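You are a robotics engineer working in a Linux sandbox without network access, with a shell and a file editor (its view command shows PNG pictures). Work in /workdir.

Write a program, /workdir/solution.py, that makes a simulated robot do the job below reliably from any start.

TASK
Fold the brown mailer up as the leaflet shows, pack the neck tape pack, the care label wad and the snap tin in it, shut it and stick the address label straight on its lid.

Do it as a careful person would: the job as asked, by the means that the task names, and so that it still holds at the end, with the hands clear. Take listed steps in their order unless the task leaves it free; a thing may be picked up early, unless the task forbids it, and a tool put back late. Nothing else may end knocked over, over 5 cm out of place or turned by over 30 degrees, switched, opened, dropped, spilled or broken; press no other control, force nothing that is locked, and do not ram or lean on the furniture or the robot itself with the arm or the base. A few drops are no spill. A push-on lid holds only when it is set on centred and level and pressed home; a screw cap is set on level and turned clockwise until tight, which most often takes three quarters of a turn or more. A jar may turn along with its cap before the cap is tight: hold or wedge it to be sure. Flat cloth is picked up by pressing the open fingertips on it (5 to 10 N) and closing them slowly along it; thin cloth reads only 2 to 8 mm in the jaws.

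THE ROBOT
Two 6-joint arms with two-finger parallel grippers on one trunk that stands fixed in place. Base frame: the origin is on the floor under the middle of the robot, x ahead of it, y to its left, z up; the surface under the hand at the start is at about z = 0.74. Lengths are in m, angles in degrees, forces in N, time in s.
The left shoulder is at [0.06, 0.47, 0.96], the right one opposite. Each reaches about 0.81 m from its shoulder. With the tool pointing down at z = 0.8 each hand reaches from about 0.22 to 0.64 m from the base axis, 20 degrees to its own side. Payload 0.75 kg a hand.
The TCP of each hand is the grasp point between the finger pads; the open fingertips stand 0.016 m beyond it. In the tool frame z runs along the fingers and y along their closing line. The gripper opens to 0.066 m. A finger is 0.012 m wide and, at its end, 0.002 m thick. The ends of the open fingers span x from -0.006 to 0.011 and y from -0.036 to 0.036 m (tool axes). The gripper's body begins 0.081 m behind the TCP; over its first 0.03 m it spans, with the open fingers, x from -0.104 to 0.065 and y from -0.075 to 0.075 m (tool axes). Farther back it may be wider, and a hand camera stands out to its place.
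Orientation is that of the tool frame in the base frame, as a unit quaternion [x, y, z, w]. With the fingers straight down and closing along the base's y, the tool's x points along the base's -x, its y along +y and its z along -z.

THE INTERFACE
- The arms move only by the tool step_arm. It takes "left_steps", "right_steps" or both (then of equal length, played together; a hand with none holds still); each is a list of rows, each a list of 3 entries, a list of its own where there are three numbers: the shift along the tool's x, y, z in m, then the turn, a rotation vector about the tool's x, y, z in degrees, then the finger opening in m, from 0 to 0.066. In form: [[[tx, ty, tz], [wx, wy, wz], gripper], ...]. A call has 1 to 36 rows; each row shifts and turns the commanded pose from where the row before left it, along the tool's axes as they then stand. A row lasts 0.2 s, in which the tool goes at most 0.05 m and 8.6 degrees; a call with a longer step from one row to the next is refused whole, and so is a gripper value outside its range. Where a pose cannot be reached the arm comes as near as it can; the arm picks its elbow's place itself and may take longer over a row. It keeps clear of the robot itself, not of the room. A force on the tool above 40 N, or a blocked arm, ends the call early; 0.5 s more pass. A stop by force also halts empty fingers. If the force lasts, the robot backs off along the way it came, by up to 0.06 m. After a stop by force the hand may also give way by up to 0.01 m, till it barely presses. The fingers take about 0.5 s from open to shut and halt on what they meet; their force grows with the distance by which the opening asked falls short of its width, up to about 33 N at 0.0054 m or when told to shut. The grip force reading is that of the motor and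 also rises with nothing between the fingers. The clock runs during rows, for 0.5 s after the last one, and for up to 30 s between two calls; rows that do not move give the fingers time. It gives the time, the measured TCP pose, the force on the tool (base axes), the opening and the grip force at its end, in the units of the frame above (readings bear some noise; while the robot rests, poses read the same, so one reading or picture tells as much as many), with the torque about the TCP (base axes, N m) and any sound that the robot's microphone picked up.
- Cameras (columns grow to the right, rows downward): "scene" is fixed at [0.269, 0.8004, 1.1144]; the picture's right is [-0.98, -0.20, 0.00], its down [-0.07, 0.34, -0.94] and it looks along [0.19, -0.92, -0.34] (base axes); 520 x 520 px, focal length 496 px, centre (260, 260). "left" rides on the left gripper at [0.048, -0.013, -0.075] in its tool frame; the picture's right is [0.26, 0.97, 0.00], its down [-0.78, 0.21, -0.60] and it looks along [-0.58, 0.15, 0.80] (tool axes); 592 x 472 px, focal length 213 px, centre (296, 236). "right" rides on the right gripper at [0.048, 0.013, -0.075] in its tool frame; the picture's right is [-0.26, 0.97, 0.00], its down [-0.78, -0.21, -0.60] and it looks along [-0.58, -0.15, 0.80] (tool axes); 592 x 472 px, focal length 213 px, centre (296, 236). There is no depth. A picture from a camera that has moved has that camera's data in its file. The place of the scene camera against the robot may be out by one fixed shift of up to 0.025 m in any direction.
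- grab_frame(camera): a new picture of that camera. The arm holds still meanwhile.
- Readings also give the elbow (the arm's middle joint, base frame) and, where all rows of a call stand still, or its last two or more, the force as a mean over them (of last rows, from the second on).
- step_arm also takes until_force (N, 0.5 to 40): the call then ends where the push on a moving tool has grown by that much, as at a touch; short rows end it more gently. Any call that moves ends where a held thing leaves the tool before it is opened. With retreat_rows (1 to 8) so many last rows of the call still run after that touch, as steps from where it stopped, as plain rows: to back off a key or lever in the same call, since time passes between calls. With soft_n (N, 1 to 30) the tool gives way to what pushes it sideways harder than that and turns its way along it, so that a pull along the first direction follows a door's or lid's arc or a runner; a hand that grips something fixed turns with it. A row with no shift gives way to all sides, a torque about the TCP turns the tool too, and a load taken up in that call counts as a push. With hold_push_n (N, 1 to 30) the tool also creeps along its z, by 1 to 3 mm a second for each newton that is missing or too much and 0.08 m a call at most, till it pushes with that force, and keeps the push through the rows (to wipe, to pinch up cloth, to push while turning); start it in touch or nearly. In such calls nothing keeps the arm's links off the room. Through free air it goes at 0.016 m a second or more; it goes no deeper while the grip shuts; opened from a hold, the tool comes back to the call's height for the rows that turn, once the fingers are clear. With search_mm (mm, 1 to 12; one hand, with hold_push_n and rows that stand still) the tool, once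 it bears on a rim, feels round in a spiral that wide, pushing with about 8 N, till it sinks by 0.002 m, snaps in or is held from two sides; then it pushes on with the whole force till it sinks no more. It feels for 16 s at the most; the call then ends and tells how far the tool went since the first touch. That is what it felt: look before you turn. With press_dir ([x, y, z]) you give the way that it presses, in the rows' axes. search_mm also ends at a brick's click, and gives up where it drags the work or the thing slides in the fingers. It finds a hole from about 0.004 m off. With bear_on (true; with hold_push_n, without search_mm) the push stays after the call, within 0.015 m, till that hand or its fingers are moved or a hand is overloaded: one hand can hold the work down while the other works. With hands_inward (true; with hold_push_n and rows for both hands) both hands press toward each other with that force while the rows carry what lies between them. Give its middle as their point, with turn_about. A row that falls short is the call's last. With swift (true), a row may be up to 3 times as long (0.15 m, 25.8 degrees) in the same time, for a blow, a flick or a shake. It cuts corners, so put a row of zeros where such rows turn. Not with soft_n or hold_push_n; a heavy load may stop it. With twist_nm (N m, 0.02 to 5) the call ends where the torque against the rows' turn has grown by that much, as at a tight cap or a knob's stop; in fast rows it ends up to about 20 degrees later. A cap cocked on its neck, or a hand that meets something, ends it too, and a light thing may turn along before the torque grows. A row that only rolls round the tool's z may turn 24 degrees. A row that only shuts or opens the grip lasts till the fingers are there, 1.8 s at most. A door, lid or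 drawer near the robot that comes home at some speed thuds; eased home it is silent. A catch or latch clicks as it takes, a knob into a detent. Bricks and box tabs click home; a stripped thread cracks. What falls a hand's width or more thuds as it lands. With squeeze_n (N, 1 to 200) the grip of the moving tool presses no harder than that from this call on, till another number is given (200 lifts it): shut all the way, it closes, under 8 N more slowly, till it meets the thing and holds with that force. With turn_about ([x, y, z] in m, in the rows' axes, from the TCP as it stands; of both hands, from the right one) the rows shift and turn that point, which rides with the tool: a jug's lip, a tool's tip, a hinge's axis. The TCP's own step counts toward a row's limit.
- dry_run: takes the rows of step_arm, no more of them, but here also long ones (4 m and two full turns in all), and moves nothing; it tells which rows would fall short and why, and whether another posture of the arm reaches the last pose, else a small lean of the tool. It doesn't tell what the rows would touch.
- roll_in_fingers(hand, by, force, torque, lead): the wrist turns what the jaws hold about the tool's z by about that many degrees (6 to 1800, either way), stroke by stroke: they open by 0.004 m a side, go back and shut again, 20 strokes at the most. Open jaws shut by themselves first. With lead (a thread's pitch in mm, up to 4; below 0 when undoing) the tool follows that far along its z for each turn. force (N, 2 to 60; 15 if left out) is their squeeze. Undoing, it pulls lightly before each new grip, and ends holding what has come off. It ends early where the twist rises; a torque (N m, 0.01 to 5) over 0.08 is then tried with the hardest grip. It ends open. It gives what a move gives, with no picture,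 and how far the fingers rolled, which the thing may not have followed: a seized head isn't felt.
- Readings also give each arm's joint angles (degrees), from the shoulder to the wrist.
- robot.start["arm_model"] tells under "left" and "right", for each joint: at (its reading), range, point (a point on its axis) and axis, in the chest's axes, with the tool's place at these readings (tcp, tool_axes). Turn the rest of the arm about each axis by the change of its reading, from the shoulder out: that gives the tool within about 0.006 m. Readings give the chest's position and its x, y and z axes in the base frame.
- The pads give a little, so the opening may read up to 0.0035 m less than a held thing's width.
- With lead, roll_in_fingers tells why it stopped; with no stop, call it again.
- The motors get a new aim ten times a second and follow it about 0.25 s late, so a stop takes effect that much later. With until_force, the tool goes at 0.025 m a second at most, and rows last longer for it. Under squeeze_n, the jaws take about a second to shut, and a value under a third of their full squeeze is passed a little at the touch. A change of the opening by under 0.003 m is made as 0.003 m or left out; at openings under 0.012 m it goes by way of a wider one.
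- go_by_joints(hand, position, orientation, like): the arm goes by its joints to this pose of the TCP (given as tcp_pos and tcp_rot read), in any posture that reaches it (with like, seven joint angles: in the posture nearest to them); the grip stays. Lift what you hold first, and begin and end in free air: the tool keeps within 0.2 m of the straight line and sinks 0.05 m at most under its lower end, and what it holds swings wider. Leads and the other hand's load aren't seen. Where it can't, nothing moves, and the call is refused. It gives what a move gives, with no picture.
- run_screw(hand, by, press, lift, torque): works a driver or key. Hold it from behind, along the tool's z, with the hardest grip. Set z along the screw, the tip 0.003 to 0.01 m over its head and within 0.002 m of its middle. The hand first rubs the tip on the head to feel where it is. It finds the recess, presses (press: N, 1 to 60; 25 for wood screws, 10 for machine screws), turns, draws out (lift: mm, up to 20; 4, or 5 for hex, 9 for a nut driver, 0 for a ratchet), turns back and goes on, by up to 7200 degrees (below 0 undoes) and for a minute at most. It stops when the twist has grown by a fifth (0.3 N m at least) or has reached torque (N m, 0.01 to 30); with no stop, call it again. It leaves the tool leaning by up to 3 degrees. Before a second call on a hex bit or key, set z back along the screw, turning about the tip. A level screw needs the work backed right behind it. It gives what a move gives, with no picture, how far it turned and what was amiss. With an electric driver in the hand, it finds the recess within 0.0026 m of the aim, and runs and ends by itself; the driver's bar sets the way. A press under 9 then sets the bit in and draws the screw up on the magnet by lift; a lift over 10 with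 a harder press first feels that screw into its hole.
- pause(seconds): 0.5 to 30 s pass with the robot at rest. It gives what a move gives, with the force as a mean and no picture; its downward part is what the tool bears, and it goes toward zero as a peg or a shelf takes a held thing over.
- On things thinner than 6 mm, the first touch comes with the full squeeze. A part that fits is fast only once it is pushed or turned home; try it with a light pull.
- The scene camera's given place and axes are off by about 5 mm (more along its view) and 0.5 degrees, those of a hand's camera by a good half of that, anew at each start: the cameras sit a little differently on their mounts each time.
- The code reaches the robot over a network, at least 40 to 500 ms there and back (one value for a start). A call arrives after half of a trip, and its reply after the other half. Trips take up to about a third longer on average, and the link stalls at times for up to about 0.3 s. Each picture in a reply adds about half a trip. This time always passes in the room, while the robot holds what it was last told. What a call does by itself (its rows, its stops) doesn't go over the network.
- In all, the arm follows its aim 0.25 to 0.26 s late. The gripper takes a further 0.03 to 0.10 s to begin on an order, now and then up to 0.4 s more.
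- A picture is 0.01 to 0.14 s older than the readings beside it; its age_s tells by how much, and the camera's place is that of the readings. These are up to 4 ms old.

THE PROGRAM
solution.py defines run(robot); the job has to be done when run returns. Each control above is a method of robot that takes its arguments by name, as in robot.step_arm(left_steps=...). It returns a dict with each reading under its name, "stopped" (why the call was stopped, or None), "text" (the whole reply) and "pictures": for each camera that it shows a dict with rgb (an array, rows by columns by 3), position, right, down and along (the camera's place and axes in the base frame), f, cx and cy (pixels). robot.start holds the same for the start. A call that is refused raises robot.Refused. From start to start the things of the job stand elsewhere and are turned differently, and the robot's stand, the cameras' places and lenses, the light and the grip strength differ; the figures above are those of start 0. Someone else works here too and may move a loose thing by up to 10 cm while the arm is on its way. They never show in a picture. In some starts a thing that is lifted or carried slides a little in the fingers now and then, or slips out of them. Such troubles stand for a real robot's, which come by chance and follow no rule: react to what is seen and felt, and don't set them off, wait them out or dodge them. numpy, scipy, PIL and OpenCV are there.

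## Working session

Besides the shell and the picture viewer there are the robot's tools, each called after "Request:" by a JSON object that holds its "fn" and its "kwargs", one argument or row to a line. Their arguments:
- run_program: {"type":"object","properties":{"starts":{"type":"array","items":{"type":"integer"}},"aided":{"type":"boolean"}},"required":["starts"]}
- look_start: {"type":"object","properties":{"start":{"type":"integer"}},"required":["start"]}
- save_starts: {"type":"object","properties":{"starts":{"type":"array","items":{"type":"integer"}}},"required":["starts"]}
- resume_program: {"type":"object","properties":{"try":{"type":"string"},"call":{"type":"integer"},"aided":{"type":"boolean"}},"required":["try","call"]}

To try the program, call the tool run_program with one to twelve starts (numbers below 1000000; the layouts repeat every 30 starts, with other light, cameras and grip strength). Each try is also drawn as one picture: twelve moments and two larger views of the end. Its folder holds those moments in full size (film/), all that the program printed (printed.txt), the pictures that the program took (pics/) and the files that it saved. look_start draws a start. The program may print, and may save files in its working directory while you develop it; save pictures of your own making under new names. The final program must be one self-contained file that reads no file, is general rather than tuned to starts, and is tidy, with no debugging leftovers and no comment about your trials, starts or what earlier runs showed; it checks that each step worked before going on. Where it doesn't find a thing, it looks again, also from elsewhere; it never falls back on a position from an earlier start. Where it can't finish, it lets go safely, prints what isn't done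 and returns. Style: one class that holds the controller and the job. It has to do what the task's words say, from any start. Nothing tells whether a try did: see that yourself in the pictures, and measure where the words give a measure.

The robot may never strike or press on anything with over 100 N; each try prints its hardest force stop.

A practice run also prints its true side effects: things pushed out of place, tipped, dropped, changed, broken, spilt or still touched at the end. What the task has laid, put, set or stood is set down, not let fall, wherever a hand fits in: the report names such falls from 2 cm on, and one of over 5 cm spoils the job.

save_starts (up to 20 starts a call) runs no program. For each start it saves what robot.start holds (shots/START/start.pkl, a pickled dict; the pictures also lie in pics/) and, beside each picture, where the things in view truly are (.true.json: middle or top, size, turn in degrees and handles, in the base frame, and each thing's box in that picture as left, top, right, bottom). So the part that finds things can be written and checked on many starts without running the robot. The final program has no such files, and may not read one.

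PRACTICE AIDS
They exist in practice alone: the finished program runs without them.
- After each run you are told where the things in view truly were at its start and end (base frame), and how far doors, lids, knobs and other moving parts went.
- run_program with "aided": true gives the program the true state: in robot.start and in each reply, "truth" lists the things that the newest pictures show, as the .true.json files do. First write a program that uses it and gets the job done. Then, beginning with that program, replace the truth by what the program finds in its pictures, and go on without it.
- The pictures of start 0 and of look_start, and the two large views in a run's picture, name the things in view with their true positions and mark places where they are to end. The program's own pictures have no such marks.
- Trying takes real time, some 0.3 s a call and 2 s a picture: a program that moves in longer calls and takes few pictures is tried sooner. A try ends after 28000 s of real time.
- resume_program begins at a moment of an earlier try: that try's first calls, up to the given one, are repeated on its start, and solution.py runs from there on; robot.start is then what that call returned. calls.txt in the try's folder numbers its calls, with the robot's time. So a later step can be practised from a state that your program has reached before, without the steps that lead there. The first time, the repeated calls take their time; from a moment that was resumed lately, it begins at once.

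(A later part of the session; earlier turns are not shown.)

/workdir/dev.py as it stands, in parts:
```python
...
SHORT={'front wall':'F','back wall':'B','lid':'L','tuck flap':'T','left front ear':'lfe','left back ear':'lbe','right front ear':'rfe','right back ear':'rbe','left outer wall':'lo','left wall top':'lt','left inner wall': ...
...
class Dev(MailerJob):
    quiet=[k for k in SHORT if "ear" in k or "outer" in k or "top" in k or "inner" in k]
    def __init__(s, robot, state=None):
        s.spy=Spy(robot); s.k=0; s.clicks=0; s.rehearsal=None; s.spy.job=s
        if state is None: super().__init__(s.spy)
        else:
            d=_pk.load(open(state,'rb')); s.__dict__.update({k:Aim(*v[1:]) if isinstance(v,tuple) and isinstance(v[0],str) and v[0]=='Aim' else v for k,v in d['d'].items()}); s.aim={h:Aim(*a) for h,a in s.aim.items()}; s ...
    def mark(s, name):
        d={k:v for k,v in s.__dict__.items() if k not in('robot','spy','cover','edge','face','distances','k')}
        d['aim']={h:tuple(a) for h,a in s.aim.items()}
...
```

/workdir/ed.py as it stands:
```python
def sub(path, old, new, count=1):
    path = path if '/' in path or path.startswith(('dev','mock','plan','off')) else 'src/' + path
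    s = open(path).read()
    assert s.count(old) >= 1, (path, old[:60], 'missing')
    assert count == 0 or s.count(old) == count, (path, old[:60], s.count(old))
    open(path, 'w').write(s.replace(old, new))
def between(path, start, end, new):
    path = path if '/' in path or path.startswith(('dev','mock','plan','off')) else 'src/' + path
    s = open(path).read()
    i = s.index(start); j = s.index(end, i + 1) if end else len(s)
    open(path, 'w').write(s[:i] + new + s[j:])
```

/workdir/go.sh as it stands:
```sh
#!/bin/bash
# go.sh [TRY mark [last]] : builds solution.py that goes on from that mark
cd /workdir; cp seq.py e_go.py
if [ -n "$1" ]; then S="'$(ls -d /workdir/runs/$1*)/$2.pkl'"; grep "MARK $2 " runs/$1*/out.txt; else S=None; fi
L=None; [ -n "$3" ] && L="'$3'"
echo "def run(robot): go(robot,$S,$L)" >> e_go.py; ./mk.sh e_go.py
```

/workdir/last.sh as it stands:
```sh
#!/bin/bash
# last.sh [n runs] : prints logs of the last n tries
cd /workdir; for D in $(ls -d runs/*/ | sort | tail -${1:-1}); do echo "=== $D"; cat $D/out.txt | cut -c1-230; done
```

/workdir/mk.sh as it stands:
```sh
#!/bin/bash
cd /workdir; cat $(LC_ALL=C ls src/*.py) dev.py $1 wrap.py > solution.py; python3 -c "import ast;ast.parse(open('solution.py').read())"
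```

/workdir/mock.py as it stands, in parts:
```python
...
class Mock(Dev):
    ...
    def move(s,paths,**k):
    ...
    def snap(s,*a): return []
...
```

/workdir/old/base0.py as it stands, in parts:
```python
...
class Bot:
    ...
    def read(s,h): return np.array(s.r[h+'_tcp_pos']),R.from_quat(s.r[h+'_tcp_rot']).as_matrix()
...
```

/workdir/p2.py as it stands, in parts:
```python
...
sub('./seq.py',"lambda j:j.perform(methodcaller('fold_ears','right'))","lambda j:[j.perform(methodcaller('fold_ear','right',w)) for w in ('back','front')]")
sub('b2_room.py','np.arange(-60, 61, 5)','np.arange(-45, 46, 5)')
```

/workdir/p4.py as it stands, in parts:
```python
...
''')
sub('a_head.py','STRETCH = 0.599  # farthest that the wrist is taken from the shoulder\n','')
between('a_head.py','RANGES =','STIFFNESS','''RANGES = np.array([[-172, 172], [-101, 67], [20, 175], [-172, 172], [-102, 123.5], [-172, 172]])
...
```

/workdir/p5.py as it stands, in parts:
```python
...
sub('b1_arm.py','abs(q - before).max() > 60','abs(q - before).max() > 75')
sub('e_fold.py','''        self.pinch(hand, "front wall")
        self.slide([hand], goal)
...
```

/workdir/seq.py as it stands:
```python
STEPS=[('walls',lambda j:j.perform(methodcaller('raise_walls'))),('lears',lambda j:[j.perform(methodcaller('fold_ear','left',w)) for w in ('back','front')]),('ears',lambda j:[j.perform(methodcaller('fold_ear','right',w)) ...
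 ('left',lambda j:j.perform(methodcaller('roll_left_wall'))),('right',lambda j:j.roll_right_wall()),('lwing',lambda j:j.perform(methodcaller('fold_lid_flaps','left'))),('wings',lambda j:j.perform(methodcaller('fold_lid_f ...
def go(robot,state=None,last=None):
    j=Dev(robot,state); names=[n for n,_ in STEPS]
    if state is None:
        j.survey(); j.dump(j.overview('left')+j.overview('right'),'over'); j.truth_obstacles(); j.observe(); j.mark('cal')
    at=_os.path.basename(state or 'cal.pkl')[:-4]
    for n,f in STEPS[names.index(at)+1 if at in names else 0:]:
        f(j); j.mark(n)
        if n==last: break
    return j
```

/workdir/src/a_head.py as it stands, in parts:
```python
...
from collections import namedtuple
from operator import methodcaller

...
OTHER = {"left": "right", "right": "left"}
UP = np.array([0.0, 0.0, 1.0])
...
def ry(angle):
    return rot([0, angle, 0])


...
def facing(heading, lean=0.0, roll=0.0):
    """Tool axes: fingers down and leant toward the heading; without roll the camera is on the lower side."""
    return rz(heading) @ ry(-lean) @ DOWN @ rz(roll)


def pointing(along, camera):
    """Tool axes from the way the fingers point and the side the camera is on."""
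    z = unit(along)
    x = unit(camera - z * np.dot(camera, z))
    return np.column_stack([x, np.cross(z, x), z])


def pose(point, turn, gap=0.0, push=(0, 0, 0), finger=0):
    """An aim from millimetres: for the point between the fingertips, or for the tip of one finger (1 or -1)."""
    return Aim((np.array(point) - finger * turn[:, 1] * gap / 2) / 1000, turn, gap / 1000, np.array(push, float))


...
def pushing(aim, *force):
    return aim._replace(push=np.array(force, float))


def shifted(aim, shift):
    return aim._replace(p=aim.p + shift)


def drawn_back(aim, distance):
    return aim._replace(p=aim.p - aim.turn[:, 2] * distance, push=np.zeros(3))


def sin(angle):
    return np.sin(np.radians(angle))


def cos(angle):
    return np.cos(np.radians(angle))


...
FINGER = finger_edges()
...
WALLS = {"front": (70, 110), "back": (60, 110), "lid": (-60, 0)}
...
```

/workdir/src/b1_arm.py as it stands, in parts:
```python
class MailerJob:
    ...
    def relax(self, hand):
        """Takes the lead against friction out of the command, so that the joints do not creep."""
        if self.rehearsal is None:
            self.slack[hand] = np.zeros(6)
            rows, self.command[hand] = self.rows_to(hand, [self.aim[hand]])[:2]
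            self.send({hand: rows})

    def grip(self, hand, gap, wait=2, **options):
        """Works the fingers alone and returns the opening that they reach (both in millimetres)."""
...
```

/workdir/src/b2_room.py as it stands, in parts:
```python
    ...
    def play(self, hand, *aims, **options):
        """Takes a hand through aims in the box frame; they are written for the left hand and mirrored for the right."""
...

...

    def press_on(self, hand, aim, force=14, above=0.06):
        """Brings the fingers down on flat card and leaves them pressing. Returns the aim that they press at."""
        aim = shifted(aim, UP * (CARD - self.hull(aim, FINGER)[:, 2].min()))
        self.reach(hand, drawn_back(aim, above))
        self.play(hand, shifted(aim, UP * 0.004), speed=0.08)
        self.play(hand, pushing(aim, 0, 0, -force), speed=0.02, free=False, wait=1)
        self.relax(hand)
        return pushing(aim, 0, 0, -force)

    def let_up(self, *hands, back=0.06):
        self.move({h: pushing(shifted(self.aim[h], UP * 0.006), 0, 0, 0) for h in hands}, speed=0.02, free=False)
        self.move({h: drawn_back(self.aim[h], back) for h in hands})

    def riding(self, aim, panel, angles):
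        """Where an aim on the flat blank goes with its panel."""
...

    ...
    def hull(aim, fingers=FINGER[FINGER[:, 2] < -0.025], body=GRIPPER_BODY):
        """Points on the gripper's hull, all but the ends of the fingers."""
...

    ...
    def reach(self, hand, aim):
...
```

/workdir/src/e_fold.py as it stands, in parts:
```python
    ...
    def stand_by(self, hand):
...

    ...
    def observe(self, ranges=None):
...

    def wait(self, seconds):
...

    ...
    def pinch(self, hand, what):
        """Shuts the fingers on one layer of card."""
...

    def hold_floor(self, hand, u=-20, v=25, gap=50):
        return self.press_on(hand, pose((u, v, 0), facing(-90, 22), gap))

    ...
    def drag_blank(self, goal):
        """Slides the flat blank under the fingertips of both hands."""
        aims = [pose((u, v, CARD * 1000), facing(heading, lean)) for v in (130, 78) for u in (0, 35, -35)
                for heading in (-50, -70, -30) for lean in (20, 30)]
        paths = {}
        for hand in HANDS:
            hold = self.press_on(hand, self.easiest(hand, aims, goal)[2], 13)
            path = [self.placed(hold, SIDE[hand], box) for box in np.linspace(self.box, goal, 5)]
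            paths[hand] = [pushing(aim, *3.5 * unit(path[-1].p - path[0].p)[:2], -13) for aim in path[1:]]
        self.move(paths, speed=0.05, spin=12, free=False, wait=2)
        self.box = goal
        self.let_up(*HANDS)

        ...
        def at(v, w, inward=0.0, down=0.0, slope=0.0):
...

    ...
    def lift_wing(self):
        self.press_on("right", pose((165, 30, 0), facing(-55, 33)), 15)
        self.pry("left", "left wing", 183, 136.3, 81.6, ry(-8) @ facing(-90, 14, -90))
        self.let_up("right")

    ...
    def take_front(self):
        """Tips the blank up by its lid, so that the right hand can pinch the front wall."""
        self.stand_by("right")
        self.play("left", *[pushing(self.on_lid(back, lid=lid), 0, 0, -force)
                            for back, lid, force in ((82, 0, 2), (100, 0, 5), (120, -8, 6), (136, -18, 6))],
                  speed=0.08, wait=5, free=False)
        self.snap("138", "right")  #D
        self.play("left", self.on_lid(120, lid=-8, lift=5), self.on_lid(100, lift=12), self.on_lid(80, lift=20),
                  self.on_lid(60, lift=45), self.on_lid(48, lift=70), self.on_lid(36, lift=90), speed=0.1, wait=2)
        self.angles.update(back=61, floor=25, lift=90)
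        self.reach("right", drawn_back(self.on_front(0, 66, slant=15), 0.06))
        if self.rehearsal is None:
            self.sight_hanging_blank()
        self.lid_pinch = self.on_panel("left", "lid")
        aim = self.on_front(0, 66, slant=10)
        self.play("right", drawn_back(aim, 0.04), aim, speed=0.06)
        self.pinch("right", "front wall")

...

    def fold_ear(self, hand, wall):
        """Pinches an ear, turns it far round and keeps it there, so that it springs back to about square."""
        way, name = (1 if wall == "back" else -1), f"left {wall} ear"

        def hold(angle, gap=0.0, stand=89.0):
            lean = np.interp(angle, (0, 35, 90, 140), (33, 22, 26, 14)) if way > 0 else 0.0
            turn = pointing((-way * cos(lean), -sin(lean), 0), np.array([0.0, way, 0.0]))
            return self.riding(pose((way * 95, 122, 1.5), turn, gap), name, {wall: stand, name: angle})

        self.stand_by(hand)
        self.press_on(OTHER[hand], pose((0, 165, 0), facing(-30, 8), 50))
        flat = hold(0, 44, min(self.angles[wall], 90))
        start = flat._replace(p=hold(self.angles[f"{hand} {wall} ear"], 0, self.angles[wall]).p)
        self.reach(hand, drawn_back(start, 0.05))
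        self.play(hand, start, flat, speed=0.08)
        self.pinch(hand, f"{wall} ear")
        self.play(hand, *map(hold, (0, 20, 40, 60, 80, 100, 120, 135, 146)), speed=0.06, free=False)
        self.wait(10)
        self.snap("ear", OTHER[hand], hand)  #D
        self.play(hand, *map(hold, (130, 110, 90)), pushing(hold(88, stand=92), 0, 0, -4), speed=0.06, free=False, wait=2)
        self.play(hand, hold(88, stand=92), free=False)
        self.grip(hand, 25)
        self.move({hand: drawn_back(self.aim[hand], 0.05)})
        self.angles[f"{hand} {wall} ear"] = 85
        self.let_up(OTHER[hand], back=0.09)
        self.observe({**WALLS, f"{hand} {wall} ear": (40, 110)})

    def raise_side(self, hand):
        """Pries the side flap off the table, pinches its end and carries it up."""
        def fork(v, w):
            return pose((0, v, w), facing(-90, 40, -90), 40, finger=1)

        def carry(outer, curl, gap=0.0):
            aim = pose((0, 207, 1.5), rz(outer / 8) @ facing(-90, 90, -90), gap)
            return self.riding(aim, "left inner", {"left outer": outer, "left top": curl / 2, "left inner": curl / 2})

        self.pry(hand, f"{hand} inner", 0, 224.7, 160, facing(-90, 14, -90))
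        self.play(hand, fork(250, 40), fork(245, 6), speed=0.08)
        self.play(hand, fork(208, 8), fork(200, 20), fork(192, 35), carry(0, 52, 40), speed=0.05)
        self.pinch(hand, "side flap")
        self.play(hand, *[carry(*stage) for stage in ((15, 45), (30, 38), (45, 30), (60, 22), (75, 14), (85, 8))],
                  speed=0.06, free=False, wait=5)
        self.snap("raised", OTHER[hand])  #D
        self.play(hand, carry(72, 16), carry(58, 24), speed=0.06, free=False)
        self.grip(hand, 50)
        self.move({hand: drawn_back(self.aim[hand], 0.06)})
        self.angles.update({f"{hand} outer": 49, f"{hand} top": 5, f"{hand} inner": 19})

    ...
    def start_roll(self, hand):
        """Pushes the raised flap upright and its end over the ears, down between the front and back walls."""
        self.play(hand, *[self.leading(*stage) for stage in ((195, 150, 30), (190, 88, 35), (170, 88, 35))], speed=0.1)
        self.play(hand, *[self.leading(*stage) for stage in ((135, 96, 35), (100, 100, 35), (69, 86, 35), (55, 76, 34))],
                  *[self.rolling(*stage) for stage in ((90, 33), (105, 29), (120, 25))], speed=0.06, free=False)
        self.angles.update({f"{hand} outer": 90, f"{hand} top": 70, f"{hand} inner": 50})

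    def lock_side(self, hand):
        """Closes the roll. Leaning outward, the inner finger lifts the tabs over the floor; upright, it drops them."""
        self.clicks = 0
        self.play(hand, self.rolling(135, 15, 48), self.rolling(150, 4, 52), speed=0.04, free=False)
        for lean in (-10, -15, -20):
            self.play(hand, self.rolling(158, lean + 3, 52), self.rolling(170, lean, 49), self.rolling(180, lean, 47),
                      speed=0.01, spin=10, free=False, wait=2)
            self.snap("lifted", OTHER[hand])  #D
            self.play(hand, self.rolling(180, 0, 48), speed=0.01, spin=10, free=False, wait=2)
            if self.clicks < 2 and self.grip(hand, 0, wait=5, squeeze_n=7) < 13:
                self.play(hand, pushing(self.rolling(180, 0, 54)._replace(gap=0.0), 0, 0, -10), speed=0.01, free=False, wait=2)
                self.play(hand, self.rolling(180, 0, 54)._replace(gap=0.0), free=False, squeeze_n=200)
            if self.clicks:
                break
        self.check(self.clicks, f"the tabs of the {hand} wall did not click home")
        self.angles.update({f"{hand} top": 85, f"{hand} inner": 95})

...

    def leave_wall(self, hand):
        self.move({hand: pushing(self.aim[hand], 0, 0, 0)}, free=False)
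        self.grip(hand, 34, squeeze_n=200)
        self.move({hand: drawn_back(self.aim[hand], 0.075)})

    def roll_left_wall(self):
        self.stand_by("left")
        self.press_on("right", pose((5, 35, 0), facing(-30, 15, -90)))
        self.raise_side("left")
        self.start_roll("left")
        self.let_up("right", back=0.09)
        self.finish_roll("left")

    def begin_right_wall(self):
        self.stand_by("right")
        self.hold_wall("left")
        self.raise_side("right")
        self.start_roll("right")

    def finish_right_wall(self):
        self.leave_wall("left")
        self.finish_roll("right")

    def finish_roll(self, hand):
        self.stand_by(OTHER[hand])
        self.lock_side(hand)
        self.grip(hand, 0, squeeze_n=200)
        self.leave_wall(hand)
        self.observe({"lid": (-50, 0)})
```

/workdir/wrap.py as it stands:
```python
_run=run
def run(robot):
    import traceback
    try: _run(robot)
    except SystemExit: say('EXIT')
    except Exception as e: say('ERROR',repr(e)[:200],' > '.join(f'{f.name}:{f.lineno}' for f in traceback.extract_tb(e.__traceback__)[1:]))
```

```bash
cd /workdir && cat > p6.py <<'E'
from ed import *
import re
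s=open('src/e_fold.py').read()
for t in ('astride','pinched','slid'): s=s.replace(f'        self.snap("{t}", "scene")  #D\n','')
open('src/e_fold.py','w').write(s)
between('b2_room.py','    def press_on','    def let_up','''    def press_on(self, hand, aim, force=14, above=0.06):
        """Brings the fingers down on card at the aim's height and leaves them pressing. Returns the aim that they press at."""
        aim = shifted(aim, UP * (aim.p[2] - self.hull(aim, FINGER)[:, 2].min()))
        self.reach(hand, drawn_back(aim, above))
        self.play(hand, shifted(aim, UP * 0.004), speed=0.08)
        self.play(hand, pushing(aim, 0, 0, -force), speed=0.02, free=False, wait=1)
        self.relax(hand)
        return pushing(aim, 0, 0, -force)

''')
sub('e_fold.py','pose((u, v, 0), facing(-90, 22), gap)','pose((u, v, 3), facing(-90, 22), gap)')
sub('e_fold.py','CARD * 1000), facing(heading','3), facing(heading')
sub('e_fold.py','pose((165, 30, 0)','pose((165, 30, 3)')
sub('e_fold.py','pose((0, 165, 0)','pose((0, 165, 3)')
sub('e_fold.py','''        self.stand_by("left")
        self.press_on("right", pose((5, 35, 0)''','''        self.stand_by("right")
        self.seat_back_wall("left")
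        self.stand_by("left")
        self.press_on("right", pose((5, 35, 3)''')
sub('e_fold.py','    def raise_side(','''    def seat_back_wall(self, hand):
        """A back wall that leans out lifts its ears into the way of the roll; a push on an ear sets it upright."""
        self.press_on(hand, pose((36, 89, 61), ry(-18) @ facing(-90, 12)), 6, above=0.04)
        self.snap("seated", "scene")  #D
        self.let_up(hand, back=0.04)

    def raise_side(''')
sub('e_fold.py','''        self.angles.update({f"{hand} outer": 90, f"{hand} top": 70''','''        self.snap("started", "scene", OTHER[hand])  #D
        self.angles.update({f"{hand} outer": 90, f"{hand} top": 70''')
sub('dev.py','''quiet=[k for k in SHORT if "ear" in k or "outer" in k or "top" in k or "inner" in k]''','''quiet=[k for k in SHORT if "ear" in k or "outer" in k or k=="lid"]''')
E
python3 p6.py; grep -n 'press_on(' src/*.py | grep -v 'def '; cat > e48.py <<'E'
def run(robot): go(robot,'/workdir/runs/090_start9/ears.pkl','left')
E
cat seq.py e48.py > e49.py; python3 mock.py e49.py | cut -c1-200 | head; ./go.sh 090_start9 ears right
```

```text
src/e_fold.py:46:        return self.press_on(hand, pose((u, v, 3), facing(-90, 22), gap))
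src/e_fold.py:69:            hold = self.press_on(hand, self.easiest(hand, aims, goal)[2], 13)
src/e_fold.py:126:        self.press_on("right", pose((165, 30, 3), facing(-55, 33)), 15)
src/e_fold.py:267:        self.press_on(OTHER[hand], pose((0, 165, 3), facing(-30, 8), 50))
src/e_fold.py:286:        self.press_on(hand, pose((36, 89, 61), ry(-18) @ facing(-90, 12)), 6, above=0.04)
src/e_fold.py:372:        self.press_on("right", pose((5, 35, 3), facing(-30, 15, -90)))
    STAGE 'roll_left_wall') [327.2  97.9   4.9] ('left ease', 5)
  line 12>9>2>perform>roll_left_wall>press_on `self.play(hand, pushing(aim, 0, 0, -force), speed=0.02, free` right front=13
  line 12>9>2>perform>roll_left_wall>start_roll `self.play(hand, *[self.leading(*stage) for stage in ((135, 9` left left inner=4
  line 12>9>2>perform>roll_left_wall>finish_roll>lock_side `self.play(hand, self.rolling(135, 15, 48), self.rolling(150,` left ease(j7)=5
mock ok
MARK ears call 303 t 696.3
```

Request:
{"fn": "resume_program", "kwargs": {
  "try": "090_start9",
  "call": 303,
  "aided": true
}}

```text
start 9: the program ran to its end; ended at 949 s after 120 calls; force stops 0; side effects: none; picture: runs/091_start9/film.png
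truly, at the start (base frame, m): brown mailer middle [0.392, 0.172, 0.741], turned -65.0 degrees; neck tape pack middle [0.551, 0.43, 0.756], turned -117.0 degrees; brown mailer inside top [0.395, 0.174, 0.743], turned -65.0 degrees; care label wad middle [0.425, 0.487, 0.757], turned -110.0 degrees; snap tin middle [0.485, 0.455, 0.757], turned -114.0 degrees; address label middle [0.415, -0.206, 0.816], turned -69.0 degrees; brown mailer right front ear middle [0.362, 0.031, 0.741], turned to -0.0 degrees (shut 90.0, open 0.0); brown mailer front wall middle [0.312, 0.135, 0.741], turned to 0.0 degrees (shut 90.0, open 0.0); brown mailer right outer wall middle [0.444, 0.059, 0.741], turned to -0.0 degrees (shut 90.0, open 0.0); brown mailer right wall top middle [0.459, 0.027, 0.741], turned to 0.0 degrees (shut 90.0, open 0.0); brown mailer right inner wall middle [0.474, -0.004, 0.741], turned to 0.0 degrees (shut 90.0, open 0.0); brown mailer left inner wall middle [0.309, 0.348, 0.741], turned to 0.0 degrees (shut 90.0, open 0.0); trim board middle [0.489, 0.458, 0.744], turned -114.0 degrees; brown mailer left front ear middle [0.264, 0.24, 0.741], turned to -0.0 degrees (shut 90.0, open 0.0); brown mailer left wall top middle [0.324, 0.317, 0.741], turned to 0.0 degrees (shut 90.0, open 0.0); brown mailer left back ear middle [0.421, 0.313, 0.741], turned to 0.0 degrees (shut 90.0, open 0.0)
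truly, at the end (base frame, m): brown mailer middle [0.36, 0.022, 0.741], turned -95.0 degrees; neck tape pack middle [0.551, 0.43, 0.756], turned -117.0 degrees; brown mailer inside top [0.364, 0.022, 0.743], turned -95.0 degrees; care label wad middle [0.425, 0.487, 0.757], turned -110.0 degrees; snap tin middle [0.485, 0.455, 0.757], turned -114.0 degrees; address label middle [0.415, -0.206, 0.816], turned -69.0 degrees; brown mailer left lid wing middle [0.45, 0.119, 0.855], turned to 13.7 degrees (shut 90.0, open 0.0); brown mailer left wall top middle [0.368, 0.112, 0.805], turned to 79.2 degrees (shut 90.0, open 0.0); brown mailer right lid wing middle [0.436, -0.09, 0.852], turned to 1.0 degrees (shut 90.0, open 0.0); brown mailer right wall top middle [0.352, -0.068, 0.805], turned to 80.9 degrees (shut 90.0, open 0.0); brown mailer left outer wall middle [0.369, 0.115, 0.773], turned to 89.6 degrees (shut 90.0, open 0.0); brown mailer left front ear middle [0.337, 0.115, 0.772], turned to 89.5 degrees (shut 90.0, open 0.0); brown mailer left inner wall middle [0.368, 0.108, 0.775], turned to 100.1 degrees (shut 90.0, open 0.0); brown mailer right outer wall middle [0.352, -0.071, 0.773], turned to 89.6 degrees (shut 90.0, open 0.0); brown mailer right front ear middle [0.321, -0.065, 0.772], turned to 89.5 degrees (shut 90.0, open 0.0); brown mailer left back ear middle [0.4, 0.109, 0.772], turned to 89.5 degrees (shut 90.0, open 0.0)
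truly, parts that move: brown mailer right front ear turns from 90 (shut) to 0 (open) degrees: -0 at the start, -25.1 to 144.8 on the way, 89.5 at the end; brown mailer front wall turns from 90 (shut) to 0 (open) degrees: 0 at the start, 0 to 92.2 on the way, 89.2 at the end; brown mailer right outer wall turns from 90 (shut) to 0 (open) degrees: -0 at the start, -0 to 90.4 on the way, 89.6 at the end; brown mailer right wall top turns from 90 (shut) to 0 (open) degrees: 0 at the start, 0 to 98 on the way, 80.9 at the end; brown mailer right inner wall turns from 90 (shut) to 0 (open) degrees: 0 at the start, -0.1 to 109.3 on the way, 98.3 at the end; brown mailer left inner wall turns from 90 (shut) to 0 (open) degrees: 0 at the start, -0.2 to 109.9 on the way, 100.1 at the end; brown mailer left front ear turns from 90 (shut) to 0 (open) degrees: -0 at the start, -0 to 90 on the way, 89.5 at the end; brown mailer left wall top turns from 90 (shut) to 0 (open) degrees: 0 at the start, -0.9 to 90.3 on the way, 79.2 at the end
```

```bash
cd /workdir && ./last.sh | grep -v '^      fit\|pinch ' | sed 's/|.*//' | tail -52
```

```text
=== runs/091_start9/
    STAGE 'roll_left_wall') [327.2  97.9   4.9] ('left ease', 5)
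[309] seated box [0.325, 0.095, 0.742] 5 t0 F=91 B=89 lw=13 rw=1 
[318] see box [0.325, 0.095, 0.741] 5 t0 F=91 B=89 lw=13? rw=1? 
[325] see box [0.326, 0.092, 0.741] 5 t0 F=91 B=89 lt=-1 li=18 lw=13? rw=1? 
[330] raised box [0.324, 0.094, 0.743] 6 t1 F=89 B=88 lt=-1 li=11 lw=13 rw=1? 
[337] started box [0.324, 0.094, 0.741] 5 t0 F=89 B=88 lt=65 li=56 lw=13 rw=1? 
[343] lifted box [0.328, 0.091, 0.742] 5 t0 F=89 B=87 lt=70 li=104 lw=13 rw=1 
  STOP 344 step_arm stopped in row 3 (left hand): the held thing left the tool; the commanded pose is now the measured one
  STOP 345 step_arm stopped in row 1 (left hand): the held thing left the tool; the commanded pose is now the measured one
[351] lifted box [0.33, 0.085, 0.741] 5 t0 F=89 B=86 lt=79 li=100 lw=14 rw=1 
  STOP 352 step_arm stopped in row 6 (left hand): the held thing left the tool; the commanded pose is now the measured one
  text 352 heard: click, click
[361] see box [0.328, 0.086, 0.741] 5 t0 F=89? B=88? lt=79 li=100 lw=14 rw=1 
MARK left call 361 t 819.4
    shift [329.5  88.6   5.5] [310. 100.   5.]
[373] see box [0.309, 0.098, 0.741] 5 t0 F=89? B=88? lt=79 li=100 lw=14 rw=1 
    STAGE 'begin_right_wall') [310.7 100.2   5.1] ('left room', 12)
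    wall left 8.7
[381] see box [0.309, 0.098, 0.741] 5 t0 F=89 B=88 lt=80 li=101? lw=14 rw=1? 
[390] see box [0.309, 0.101, 0.741] 5 t0 F=89 B=88? lt=80 li=101 rt=3 ri=16 lw=14? rw=1? 
[395] raised box [0.309, 0.1, 0.741] 5 t0 F=89 B=88? lt=80 li=101 rt=3 ri=11 lw=14? rw=1? 
[402] started box [0.309, 0.1, 0.741] 5 t0 F=89 B=88? lt=80 li=101 rt=77 ri=39 lw=14? rw=1? 
[410] lifted box [0.355, 0.015, 0.743] -5 t1 F=89 B=89 lt=79? li=100? rt=70 ri=103 lw=14 rw=1 
  STOP 411 step_arm stopped in row 3 (right hand): the held thing left the tool; the commanded pose is now the measured one
  text 414 heard: click, click
[423] see box [0.36, 0.022, 0.741] -5 t0 F=89? B=89? lt=79 li=100 rt=81 ri=98 lw=14 rw=1 
MARK right call 423 t 948.0
```

```bash
cd /workdir && cat > p7.py <<'E'
from ed import *
between('e_fold.py','    def fold_ear(','    def raise_side(','''    def on_ear(self, wall, angle, gap=0.0, stand=89.0):
        """The pinch on an ear that is folded so far, with its wall standing at this angle."""
        way, name = (1 if wall == "back" else -1), f"left {wall} ear"
        lean = np.interp(angle, (0, 35, 90, 140), (33, 22, 26, 14)) if way > 0 else 0.0
        turn = pointing((-way * cos(lean), -sin(lean), 0), np.array([0.0, way, 0.0]))
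        return self.riding(pose((way * 95, 122, 1.5), turn, gap), name, {wall: stand, name: angle})

    def fold_ear(self, hand, wall):
        """Pinches an ear, turns it far round and keeps it there, so that it springs back to about square."""
        hold = partial(self.on_ear, wall)
        self.stand_by(hand)
        self.press_on(OTHER[hand], pose((0, 165, 3), facing(-30, 8), 50))
        flat = hold(0, 44, min(self.angles[wall], 90))
        start = flat._replace(p=hold(self.angles[f"{hand} {wall} ear"], 0, self.angles[wall]).p)
        self.reach(hand, drawn_back(start, 0.05))
        self.play(hand, start, flat, speed=0.08)
        self.pinch(hand, f"{wall} ear")
        self.play(hand, *map(hold, (0, 20, 40, 60, 80, 100, 120, 135, 146)), speed=0.06, free=False)
        self.wait(10)
        self.play(hand, *map(hold, (130, 110, 90)), pushing(hold(88, stand=92), 0, 0, -4), speed=0.06, free=False, wait=2)
        self.play(hand, hold(88, stand=92), free=False)
        self.leave_wall(hand, 25)
        self.angles[f"{hand} {wall} ear"] = 85
        self.let_up(OTHER[hand], back=0.09)
        self.observe({**WALLS, f"{hand} {wall} ear": (40, 110)})

    def steady_back_wall(self, hand):
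        """A back wall that leans out lifts its ears into the way of the roll; a push on an ear holds it upright."""
        astride = self.on_ear("back", 86, 26, min(self.angles["back"], 90))
        self.reach(hand, drawn_back(astride, 0.045))
        self.play(hand, astride, speed=0.06)
        self.pinch(hand, "back ear")
        self.play(hand, pushing(self.on_ear("back", 87, stand=90), 0, 0, -6), speed=0.02, free=False, wait=2)
        self.relax(hand)
        self.snap("seated", "scene")  #D

''')
sub('a_head.py','from operator import','from functools import partial\nfrom operator import')
between('e_fold.py','    def leave_wall(','    def begin_right_wall','''    def leave_wall(self, hand, gap=34):
        self.move({hand: pushing(self.aim[hand], 0, 0, 0)}, free=False)
        self.grip(hand, gap, squeeze_n=200)
        self.move({hand: drawn_back(self.aim[hand], 0.075)})

    def roll_left_wall(self):
        self.stand_by("left")
        self.press_on("right", pose((5, 35, 3), facing(-30, 15, -90)))
        self.raise_side("left")
        self.start_roll("left")
        self.let_up("right", back=0.09)
        self.steady_back_wall("right")
        self.lock_side("left")
        self.leave_wall("right", 25)
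        self.finish_roll("left")

''')
between('e_fold.py','    def finish_right_wall',None,'''    def finish_right_wall(self):
        self.leave_wall("left")
        self.stand_by("left")
        self.lock_side("right")
        self.finish_roll("right")

    def finish_roll(self, hand):
        self.grip(hand, 0, squeeze_n=200)
        self.leave_wall(hand)
        self.observe({"lid": (-50, 0)})
''')
sub('e_fold.py','self.snap("lifted", OTHER[hand])','self.snap("lifted", "scene")')
sub('e_fold.py','''            if self.clicks:
                break
''','''            self.snap("pushed", "scene")  #D
            if self.clicks:
                break
''')
E
python3 p7.py; python3 mock.py e49.py | cut -c1-200 | head; ./go.sh 090_start9 ears left
```

```text
    STAGE 'roll_left_wall') [327.2  97.9   4.9] ('left ease', 5)
  line 12>9>2>perform>roll_left_wall>press_on `self.play(hand, pushing(aim, 0, 0, -force), speed=0.02, free` right front=13
  line 12>9>2>perform>roll_left_wall>start_roll `self.play(hand, *[self.leading(*stage) for stage in ((135, 9` left left inner=4
  line 12>9>2>perform>roll_left_wall>lock_side `self.play(hand, self.rolling(135, 15, 48), self.rolling(150,` left ease(j7)=5
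  line 12>9>2>perform>roll_left_wall>lock_side `self.play(hand, self.rolling(158, lean + 3, 52), self.rollin` left other=15
  line 12>9>2>perform>roll_left_wall>lock_side `self.play(hand, self.rolling(180, 0, 48), speed=0.01, spin=1` left other=23
  line 12>9>2>perform>roll_left_wall>lock_side `self.play(hand, self.rolling(158, lean + 3, 52), self.rollin` left other=11
  line 12>9>2>perform>roll_left_wall>lock_side `self.play(hand, self.rolling(180, 0, 48), speed=0.01, spin=1` left other=19
  line 12>9>2>perform>roll_left_wall>lock_side `self.play(hand, self.rolling(158, lean + 3, 52), self.rollin` left other=13
  line 12>9>2>perform>roll_left_wall>lock_side `self.play(hand, self.rolling(180, 0, 48), speed=0.01, spin=1` left other=19
MARK ears call 303 t 696.3
```

```bash
cd /workdir && cat > p8.py <<'E'
from ed import *
sub('e_fold.py','def on_ear(self, wall, angle, gap=0.0, stand=89.0):','def on_ear(self, wall, angle, gap=0.0, stand=89.0, spot=(95, 122)):')
sub('e_fold.py','pose((way * 95, 122, 1.5), turn, gap)','pose((way * spot[0], spot[1], 1.5), turn, gap)')
sub('e_fold.py','''26, min(self.angles["back"], 90))''','''26, min(self.angles["back"], 90), (104, 116))''')
sub('e_fold.py','''self.on_ear("back", 87, stand=90), 0''','''self.on_ear("back", 87, 0, 90, (104, 116)), 0''')
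E
python3 p8.py; python3 mock.py e49.py | cut -c1-200 | grep other; ./go.sh 090_start9 ears left
```

```text
  line 12>9>2>perform>roll_left_wall>lock_side `self.play(hand, self.rolling(158, lean + 3, 52), self.rollin` left other=15
  line 12>9>2>perform>roll_left_wall>lock_side `self.play(hand, self.rolling(180, 0, 48), speed=0.01, spin=1` left other=24
  line 12>9>2>perform>roll_left_wall>lock_side `self.play(hand, self.rolling(158, lean + 3, 52), self.rollin` left other=15
  line 12>9>2>perform>roll_left_wall>lock_side `self.play(hand, self.rolling(180, 0, 48), speed=0.01, spin=1` left other=22
  line 12>9>2>perform>roll_left_wall>lock_side `self.play(hand, self.rolling(158, lean + 3, 52), self.rollin` left other=18
  line 12>9>2>perform>roll_left_wall>lock_side `self.play(hand, self.rolling(180, 0, 48), speed=0.01, spin=1` left other=22
MARK ears call 303 t 696.3
```

Request:
{"fn": "resume_program", "kwargs": {
  "try": "090_start9",
  "call": 303,
  "aided": true
}}

```text
start 9: the program ran to its end; ended at 817 s after 60 calls; force stops 0; side effects: tp box right back ear is still touched; tp box left side is still touched; tp box left inner is still touched; picture: runs/092_start9/film.png
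truly, at the start (base frame, m): brown mailer middle [0.392, 0.172, 0.741], turned -65.0 degrees; neck tape pack middle [0.551, 0.43, 0.756], turned -117.0 degrees; brown mailer inside top [0.395, 0.174, 0.743], turned -65.0 degrees; care label wad middle [0.425, 0.487, 0.757], turned -110.0 degrees; snap tin middle [0.485, 0.455, 0.757], turned -114.0 degrees; address label middle [0.415, -0.206, 0.816], turned -69.0 degrees; brown mailer right front ear middle [0.362, 0.031, 0.741], turned to -0.0 degrees (shut 90.0, open 0.0); brown mailer front wall middle [0.312, 0.135, 0.741], turned to 0.0 degrees (shut 90.0, open 0.0); brown mailer right outer wall middle [0.444, 0.059, 0.741], turned to -0.0 degrees (shut 90.0, open 0.0); brown mailer right wall top middle [0.459, 0.027, 0.741], turned to 0.0 degrees (shut 90.0, open 0.0); brown mailer right inner wall middle [0.474, -0.004, 0.741], turned to 0.0 degrees (shut 90.0, open 0.0); brown mailer left inner wall middle [0.309, 0.348, 0.741], turned to 0.0 degrees (shut 90.0, open 0.0); trim board middle [0.489, 0.458, 0.744], turned -114.0 degrees; brown mailer left front ear middle [0.264, 0.24, 0.741], turned to -0.0 degrees (shut 90.0, open 0.0); brown mailer left wall top middle [0.324, 0.317, 0.741], turned to 0.0 degrees (shut 90.0, open 0.0); brown mailer left back ear middle [0.421, 0.313, 0.741], turned to 0.0 degrees (shut 90.0, open 0.0)
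truly, at the end (base frame, m): brown mailer middle [0.333, 0.088, 0.742], turned -87.0 degrees; neck tape pack middle [0.551, 0.43, 0.756], turned -117.0 degrees; brown mailer inside top [0.337, 0.088, 0.744], turned -87.0 degrees; care label wad middle [0.425, 0.487, 0.757], turned -110.0 degrees; snap tin middle [0.485, 0.455, 0.757], turned -114.0 degrees; address label middle [0.415, -0.206, 0.816], turned -69.0 degrees; brown mailer left outer wall middle [0.328, 0.18, 0.775], turned to 90.4 degrees (shut 90.0, open 0.0); brown mailer left inner wall middle [0.328, 0.174, 0.779], turned to 119.3 degrees (shut 90.0, open 0.0); brown mailer left front ear middle [0.296, 0.175, 0.774], turned to 89.9 degrees (shut 90.0, open 0.0); brown mailer right back ear middle [0.369, -0.002, 0.771], turned to 87.2 degrees (shut 90.0, open 0.0); brown mailer left wall top middle [0.328, 0.177, 0.808], turned to 60.3 degrees (shut 90.0, open 0.0); brown mailer left back ear middle [0.359, 0.179, 0.773], turned to 89.9 degrees (shut 90.0, open 0.0); brown mailer right front ear middle [0.307, -0.006, 0.772], turned to 86.1 degrees (shut 90.0, open 0.0); brown mailer right outer wall middle [0.341, -0.037, 0.742], turned to 0.6 degrees (shut 90.0, open 0.0); brown mailer right lid wing middle [0.42, -0.014, 0.853], turned to 1.2 degrees (shut 90.0, open 0.0); brown mailer right wall top middle [0.343, -0.072, 0.742], turned to 0.1 degrees (shut 90.0, open 0.0)
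truly, parts that move: brown mailer right front ear turns from 90 (shut) to 0 (open) degrees: -0 at the start, -0 to 86.3 on the way, 86.1 at the end; brown mailer front wall turns from 90 (shut) to 0 (open) degrees: 0 at the start, 0 to 91.1 on the way, 88.9 at the end; brown mailer right outer wall turns from 90 (shut) to 0 (open) degrees: -0 at the start, -0 to 0.6 on the way, 0.6 at the end; brown mailer right wall top turns from 90 (shut) to 0 (open) degrees: 0 at the start, 0 to 0.1 on the way, 0.1 at the end; brown mailer right inner wall turns from 90 (shut) to 0 (open) degrees: 0 at the start, -0.1 to 0 on the way, -0.1 at the end; brown mailer left inner wall turns from 90 (shut) to 0 (open) degrees: 0 at the start, 0 to 125.3 on the way, 119.3 at the end; brown mailer left front ear turns from 90 (shut) to 0 (open) degrees: -0 at the start, -0 to 91.3 on the way, 89.9 at the end; brown mailer left wall top turns from 90 (shut) to 0 (open) degrees: 0 at the start, -1.7 to 60.4 on the way, 60.3 at the end
```

```bash
cd /workdir && ./last.sh | grep -v '^      fit' | tail -22;  grep 'steady\|lock_side' $(ls -d runs/*|tail -1)/trace.txt | cut -c1-110
```

```text
=== runs/092_start9/
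    STAGE 'roll_left_wall') [327.2  97.9   4.9] ('left ease', 5)
[310] see box [0.325, 0.095, 0.741] 5 t0 F=91 B=86 lw=13? rw=1? | l[ -0.3 211.   49.8] F[-5  3  2] r[  5.3 -37.    3.2] F[-2 -5 14]
[319] see box [0.326, 0.092, 0.741] 4 t0 F=91 B=86 li=21 lw=13? rw=1? | l[ -0.4 189.5  76.1] F[ 5 -4 -4] r[  3.6 -36.1   3.2] F[ 2 -1 17]
    pinch side flap 2.9
[324] raised box [0.324, 0.094, 0.742] 5 t0 F=89 B=86 lt=-2 li=10 lw=13 rw=1? | l[ -0.3  98.  111.9] F[-3  8 -4] r[  2.5 -35.    2.9] F[-1 -6 17]
[331] started box [0.324, 0.094, 0.741] 6 t0 F=89 B=86 lt=41 li=79 lw=13 rw=1? | l[-0.8 74.  40.8] F[-3  7  6] r[  2.6 -34.7   3.2] F[-1 -3 16]
    pinch back ear 2.0
[339] seated box [0.324, 0.091, 0.741] 6 t0 F=89 B=92 lt=40 li=81 lw=13 rw=1? | l[-1.3 71.5 39.9] F[-3  3  4] r[ 32.3 -90.9  49.2] F[ 0 -1  4]
[342] lifted box [0.324, 0.091, 0.742] 5 t0 F=89 B=91 lt=48 li=125 lw=13? rw=1 | l[-4.4 87.1 21. ] F[  5 -10  -4] r[ 31.5 -91.   49.1] F[0 0 6]
[347] pushed box [0.325, 0.093, 0.742] 4 t0 F=89 B=91 lt=60 li=119 lw=13? rw=1 | l[-4.6 89.8 10.1] F[-4  7 -5] r[ 31.1 -90.6  48.7] F[ 0 -1  7]
[349] lifted box [0.327, 0.09, 0.742] 4 t0 F=89 B=91 lt=56 li=122 lw=13? rw=1 | l[-5.9 90.4 21.8] F[  4 -10  -4] r[ 33.  -92.6  48.8] F[0 0 6]
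  STOP 350 step_arm stopped in row 6 (left hand): the held thing left the tool; the commanded pose is now the measured one
[355] pushed box [0.33, 0.088, 0.743] 4 t1 F=89 B=91 lt=60 li=119 lw=13? rw=1 | l[-3.8 85.  16.2] F[-2  4  0] r[ 35.7 -94.5  49. ] F[ 1 -3  1]
[357] lifted box [0.33, 0.09, 0.742] 3 t0 F=89 B=91 lt=54 li=122 lw=13? rw=1 | l[-3.8 90.1 27.5] F[ 3 -5 -1] r[ 33.9 -94.5  49.3] F[-1 -3  1]
  STOP 358 step_arm stopped in row 8 (left hand): the held thing left the tool; the commanded pose is now the measured one
[363] pushed box [0.333, 0.088, 0.742] 3 t1 F=89 B=91 lt=60 li=119 lw=13? rw=1 | l[-3.3 84.5 15. ] F[-3  3 -6] r[ 37.3 -96.6  49.1] F[1 0 0]
ERROR Setback('the tabs of the left wall did not click home') run:1657 > go:1654 > <lambda>:1647 > perform:1552 > roll_left_wall:1333 > lock_side:1301 > check:991
334 t764 steady_back_wall>travel rx9 [ 17.7 -95.   92.2] F[ 4 12 -1] g26.1 
335 t765 roll_left_wall>steady_back_wall rx4 [ 35.7 -90.   52.4] F[ -5 -10   2] g26.1 
337 t769 roll_left_wall>steady_back_wall rx4 [ 32.4 -90.7  49.2] F[ 4  8 13] g2.0 
338 t770 steady_back_wall>relax rx1 [ 32.3 -90.9  49.2] F[ 0 -1  4] g2.0 
340 t772 roll_left_wall>lock_side lx4 [-5.2 73.8 22.9] F[-3  5  4] g36.5 
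341 t776 roll_left_wall>lock_side lx15 [-4.4 87.1 21. ] F[  5 -10  -4] g16.2 
343 t780 roll_left_wall>lock_side lx7 [-4.3 87.3 19. ] F[ 4 -6  1] g11.3 
344 t782 lock_side>grip lx5 [-4.2 88.7 18.5] F[ 2 -5  0] g9.3 
345 t784 roll_left_wall>lock_side lx5 [-6.9 89.9  8.9] F[ 0 -5  9] g8.7 
346 t785 roll_left_wall>lock_side lx2 [-4.6 89.8 10.1] F[-4  7 -5] g8.4 
348 t790 roll_left_wall>lock_side lx16 [-5.9 90.4 21.8] F[  4 -10  -4] g19.4 
350 t793 roll_left_wall>lock_side lx10 [-5.3 88.3 20. ] F[-2  1  0] g8.7 stopped in row 6 (left hand): the hel
351 t795 roll_left_wall>lock_side lx4 [-4.2 87.4 19.5] F[ 4 -5 -6] g8.1 
352 t796 lock_side>grip lx5 [-3.9 87.4 20.7] F[ 5 -5 -1] g8.7 
353 t798 roll_left_wall>lock_side lx5 [-5.8 87.7 14.6] F[ 2 -2  9] g9.0 
354 t800 roll_left_wall>lock_side lx2 [-3.8 85.  16.2] F[-2  4  0] g8.4 
356 t805 roll_left_wall>lock_side lx18 [-3.8 90.1 27.5] F[ 3 -5 -1] g22.9 
358 t808 roll_left_wall>lock_side lx12 [-4.5 85.7 26.2] F[-1  0 -1] g11.6 stopped in row 8 (left hand): the he
359 t810 roll_left_wall>lock_side lx4 [-4.1 85.1 22.9] F[ 3 -5 -1] g11.3 
360 t812 lock_side>grip lx5 [-4.6 85.  23.1] F[ 2 -2 -3] g9.3 
361 t814 roll_left_wall>lock_side lx5 [-5.4 86.2 13.4] F[ 0 -2 10] g8.4 
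362 t816 roll_left_wall>lock_side lx2 [-3.3 84.5 15. ] F[-3  3 -6] g8.7 
```

```bash
cd /workdir && cat > p9.py <<'E'
from ed import *
between('e_fold.py','    def steady_back_wall','    def raise_side','''    def seat_back_wall(self, hand):
        """A back wall that leans out lifts its ears into the way of the roll; a push on an ear sets it upright."""
        astride = self.on_ear("back", 86, 26, min(self.angles["back"], 90))
        self.reach(hand, drawn_back(astride, 0.05))
        self.play(hand, astride, speed=0.06)
        self.pinch(hand, "back ear")
        self.play(hand, pushing(self.on_ear("back", 87, stand=91), 0, 0, -6), speed=0.02, free=False, wait=10)
        self.leave_wall(hand, 25)
        self.snap("seated", "scene")  #D

''')
sub('e_fold.py',', spot=(95, 122)):','):')
sub('e_fold.py','pose((way * spot[0], spot[1], 1.5), turn, gap)','pose((way * 95, 122, 1.5), turn, gap)')
between('e_fold.py','    def roll_left_wall','    def begin_right_wall','''    def roll_left_wall(self):
        self.stand_by("right")
        self.seat_back_wall("left")
        self.stand_by("left")
        self.press_on("right", pose((5, 35, 3), facing(-30, 15, -90)))
        self.raise_side("left")
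        self.start_roll("left")
        self.let_up("right", back=0.09)
        self.finish_roll("left")

''')
between('e_fold.py','    def finish_right_wall',None,'''    def finish_right_wall(self):
        self.leave_wall("left")
        self.finish_roll("right")

    def finish_roll(self, hand):
        self.stand_by(OTHER[hand])
        self.lock_side(hand)
        self.grip(hand, 0, squeeze_n=200)
        self.leave_wall(hand)
        self.observe({"lid": (-50, 0)})
''')
E
python3 p9.py; cat > dense.py <<'E'
_play=Dev.play
def play(s,hand,*aims,**k):
    import traceback
    fn=traceback.extract_stack()[-2].name
    if s.rehearsal is None and fn in DENSE and len(aims)>1:
        for i,a in enumerate(aims):
            _play(s,hand,a,**{**k,'wait':k.get('wait',0) if i==len(aims)-1 else 0}); s.snap(f'{fn}{i}','scene')
        return True
    return _play(s,hand,*aims,**k)
Dev.play=play
E
(cat seq.py dense.py; echo "DENSE=('start_roll','lock_side')"; cat e48.py) > e50.py; ./mk.sh e50.py
```

```text
(no output)
```

Request:
{"fn": "resume_program", "kwargs": {
  "try": "090_start9",
  "call": 303,
  "aided": true
}}

```text
start 9: the program ran to its end; ended at 905 s after 121 calls; force stops 0; side effects: tp box left side is still touched; tp box left inner is still touched; picture: runs/093_start9/film.png
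truly, at the start (base frame, m): brown mailer middle [0.392, 0.172, 0.741], turned -65.0 degrees; neck tape pack middle [0.551, 0.43, 0.756], turned -117.0 degrees; brown mailer inside top [0.395, 0.174, 0.743], turned -65.0 degrees; care label wad middle [0.425, 0.487, 0.757], turned -110.0 degrees; snap tin middle [0.485, 0.455, 0.757], turned -114.0 degrees; address label middle [0.415, -0.206, 0.816], turned -69.0 degrees; brown mailer right front ear middle [0.362, 0.031, 0.741], turned to -0.0 degrees (shut 90.0, open 0.0); brown mailer front wall middle [0.312, 0.135, 0.741], turned to 0.0 degrees (shut 90.0, open 0.0); brown mailer right outer wall middle [0.444, 0.059, 0.741], turned to -0.0 degrees (shut 90.0, open 0.0); brown mailer right wall top middle [0.459, 0.027, 0.741], turned to 0.0 degrees (shut 90.0, open 0.0); brown mailer right inner wall middle [0.474, -0.004, 0.741], turned to 0.0 degrees (shut 90.0, open 0.0); brown mailer left inner wall middle [0.309, 0.348, 0.741], turned to 0.0 degrees (shut 90.0, open 0.0); trim board middle [0.489, 0.458, 0.744], turned -114.0 degrees; brown mailer left front ear middle [0.264, 0.24, 0.741], turned to -0.0 degrees (shut 90.0, open 0.0); brown mailer left wall top middle [0.324, 0.317, 0.741], turned to 0.0 degrees (shut 90.0, open 0.0); brown mailer left back ear middle [0.421, 0.313, 0.741], turned to 0.0 degrees (shut 90.0, open 0.0)
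truly, at the end (base frame, m): brown mailer middle [0.333, 0.079, 0.745], turned -85.0 degrees; neck tape pack middle [0.551, 0.43, 0.756], turned -117.0 degrees; brown mailer inside top [0.337, 0.079, 0.747], turned -85.0 degrees; care label wad middle [0.425, 0.487, 0.757], turned -110.0 degrees; snap tin middle [0.485, 0.455, 0.757], turned -114.0 degrees; address label middle [0.415, -0.206, 0.816], turned -69.0 degrees; brown mailer left outer wall middle [0.324, 0.172, 0.776], turned to 90.4 degrees (shut 90.0, open 0.0); brown mailer left inner wall middle [0.325, 0.166, 0.779], turned to 119.1 degrees (shut 90.0, open 0.0); brown mailer left front ear middle [0.293, 0.166, 0.775], turned to 90.0 degrees (shut 90.0, open 0.0); brown mailer left wall top middle [0.324, 0.169, 0.809], turned to 60.5 degrees (shut 90.0, open 0.0); brown mailer left back ear middle [0.356, 0.172, 0.775], turned to 90.0 degrees (shut 90.0, open 0.0); brown mailer front wall middle [0.276, 0.074, 0.776], turned to 89.0 degrees (shut 90.0, open 0.0); brown mailer back wall middle [0.39, 0.085, 0.777], turned to 89.3 degrees (shut 90.0, open 0.0); brown mailer left lid wing middle [0.402, 0.192, 0.859], turned to 16.0 degrees (shut 90.0, open 0.0); brown mailer lid middle [0.417, 0.088, 0.856], turned to -29.8 degrees (shut 90.0, open 0.0); brown mailer right lid wing middle [0.427, -0.016, 0.858], turned to 1.1 degrees (shut 90.0, open 0.0)
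truly, parts that move: brown mailer right front ear turns from 90 (shut) to 0 (open) degrees: -0 at the start, -0 to 86.3 on the way, 85.8 at the end; brown mailer front wall turns from 90 (shut) to 0 (open) degrees: 0 at the start, 0 to 91.1 on the way, 89 at the end; brown mailer right outer wall turns from 90 (shut) to 0 (open) degrees: -0 at the start, -0 to 1 on the way, 0.5 at the end; brown mailer right wall top turns from 90 (shut) to 0 (open) degrees: 0 at the start, 0 to 0.1 on the way, 0.1 at the end; brown mailer right inner wall turns from 90 (shut) to 0 (open) degrees: 0 at the start, -0.1 to 0.9 on the way, 0.8 at the end; brown mailer left inner wall turns from 90 (shut) to 0 (open) degrees: 0 at the start, -0.7 to 138.1 on the way, 119.1 at the end; brown mailer left front ear turns from 90 (shut) to 0 (open) degrees: -0 at the start, -0 to 90.1 on the way, 90 at the end; brown mailer left wall top turns from 90 (shut) to 0 (open) degrees: 0 at the start, -0.6 to 60.5 on the way, 60.5 at the end
```

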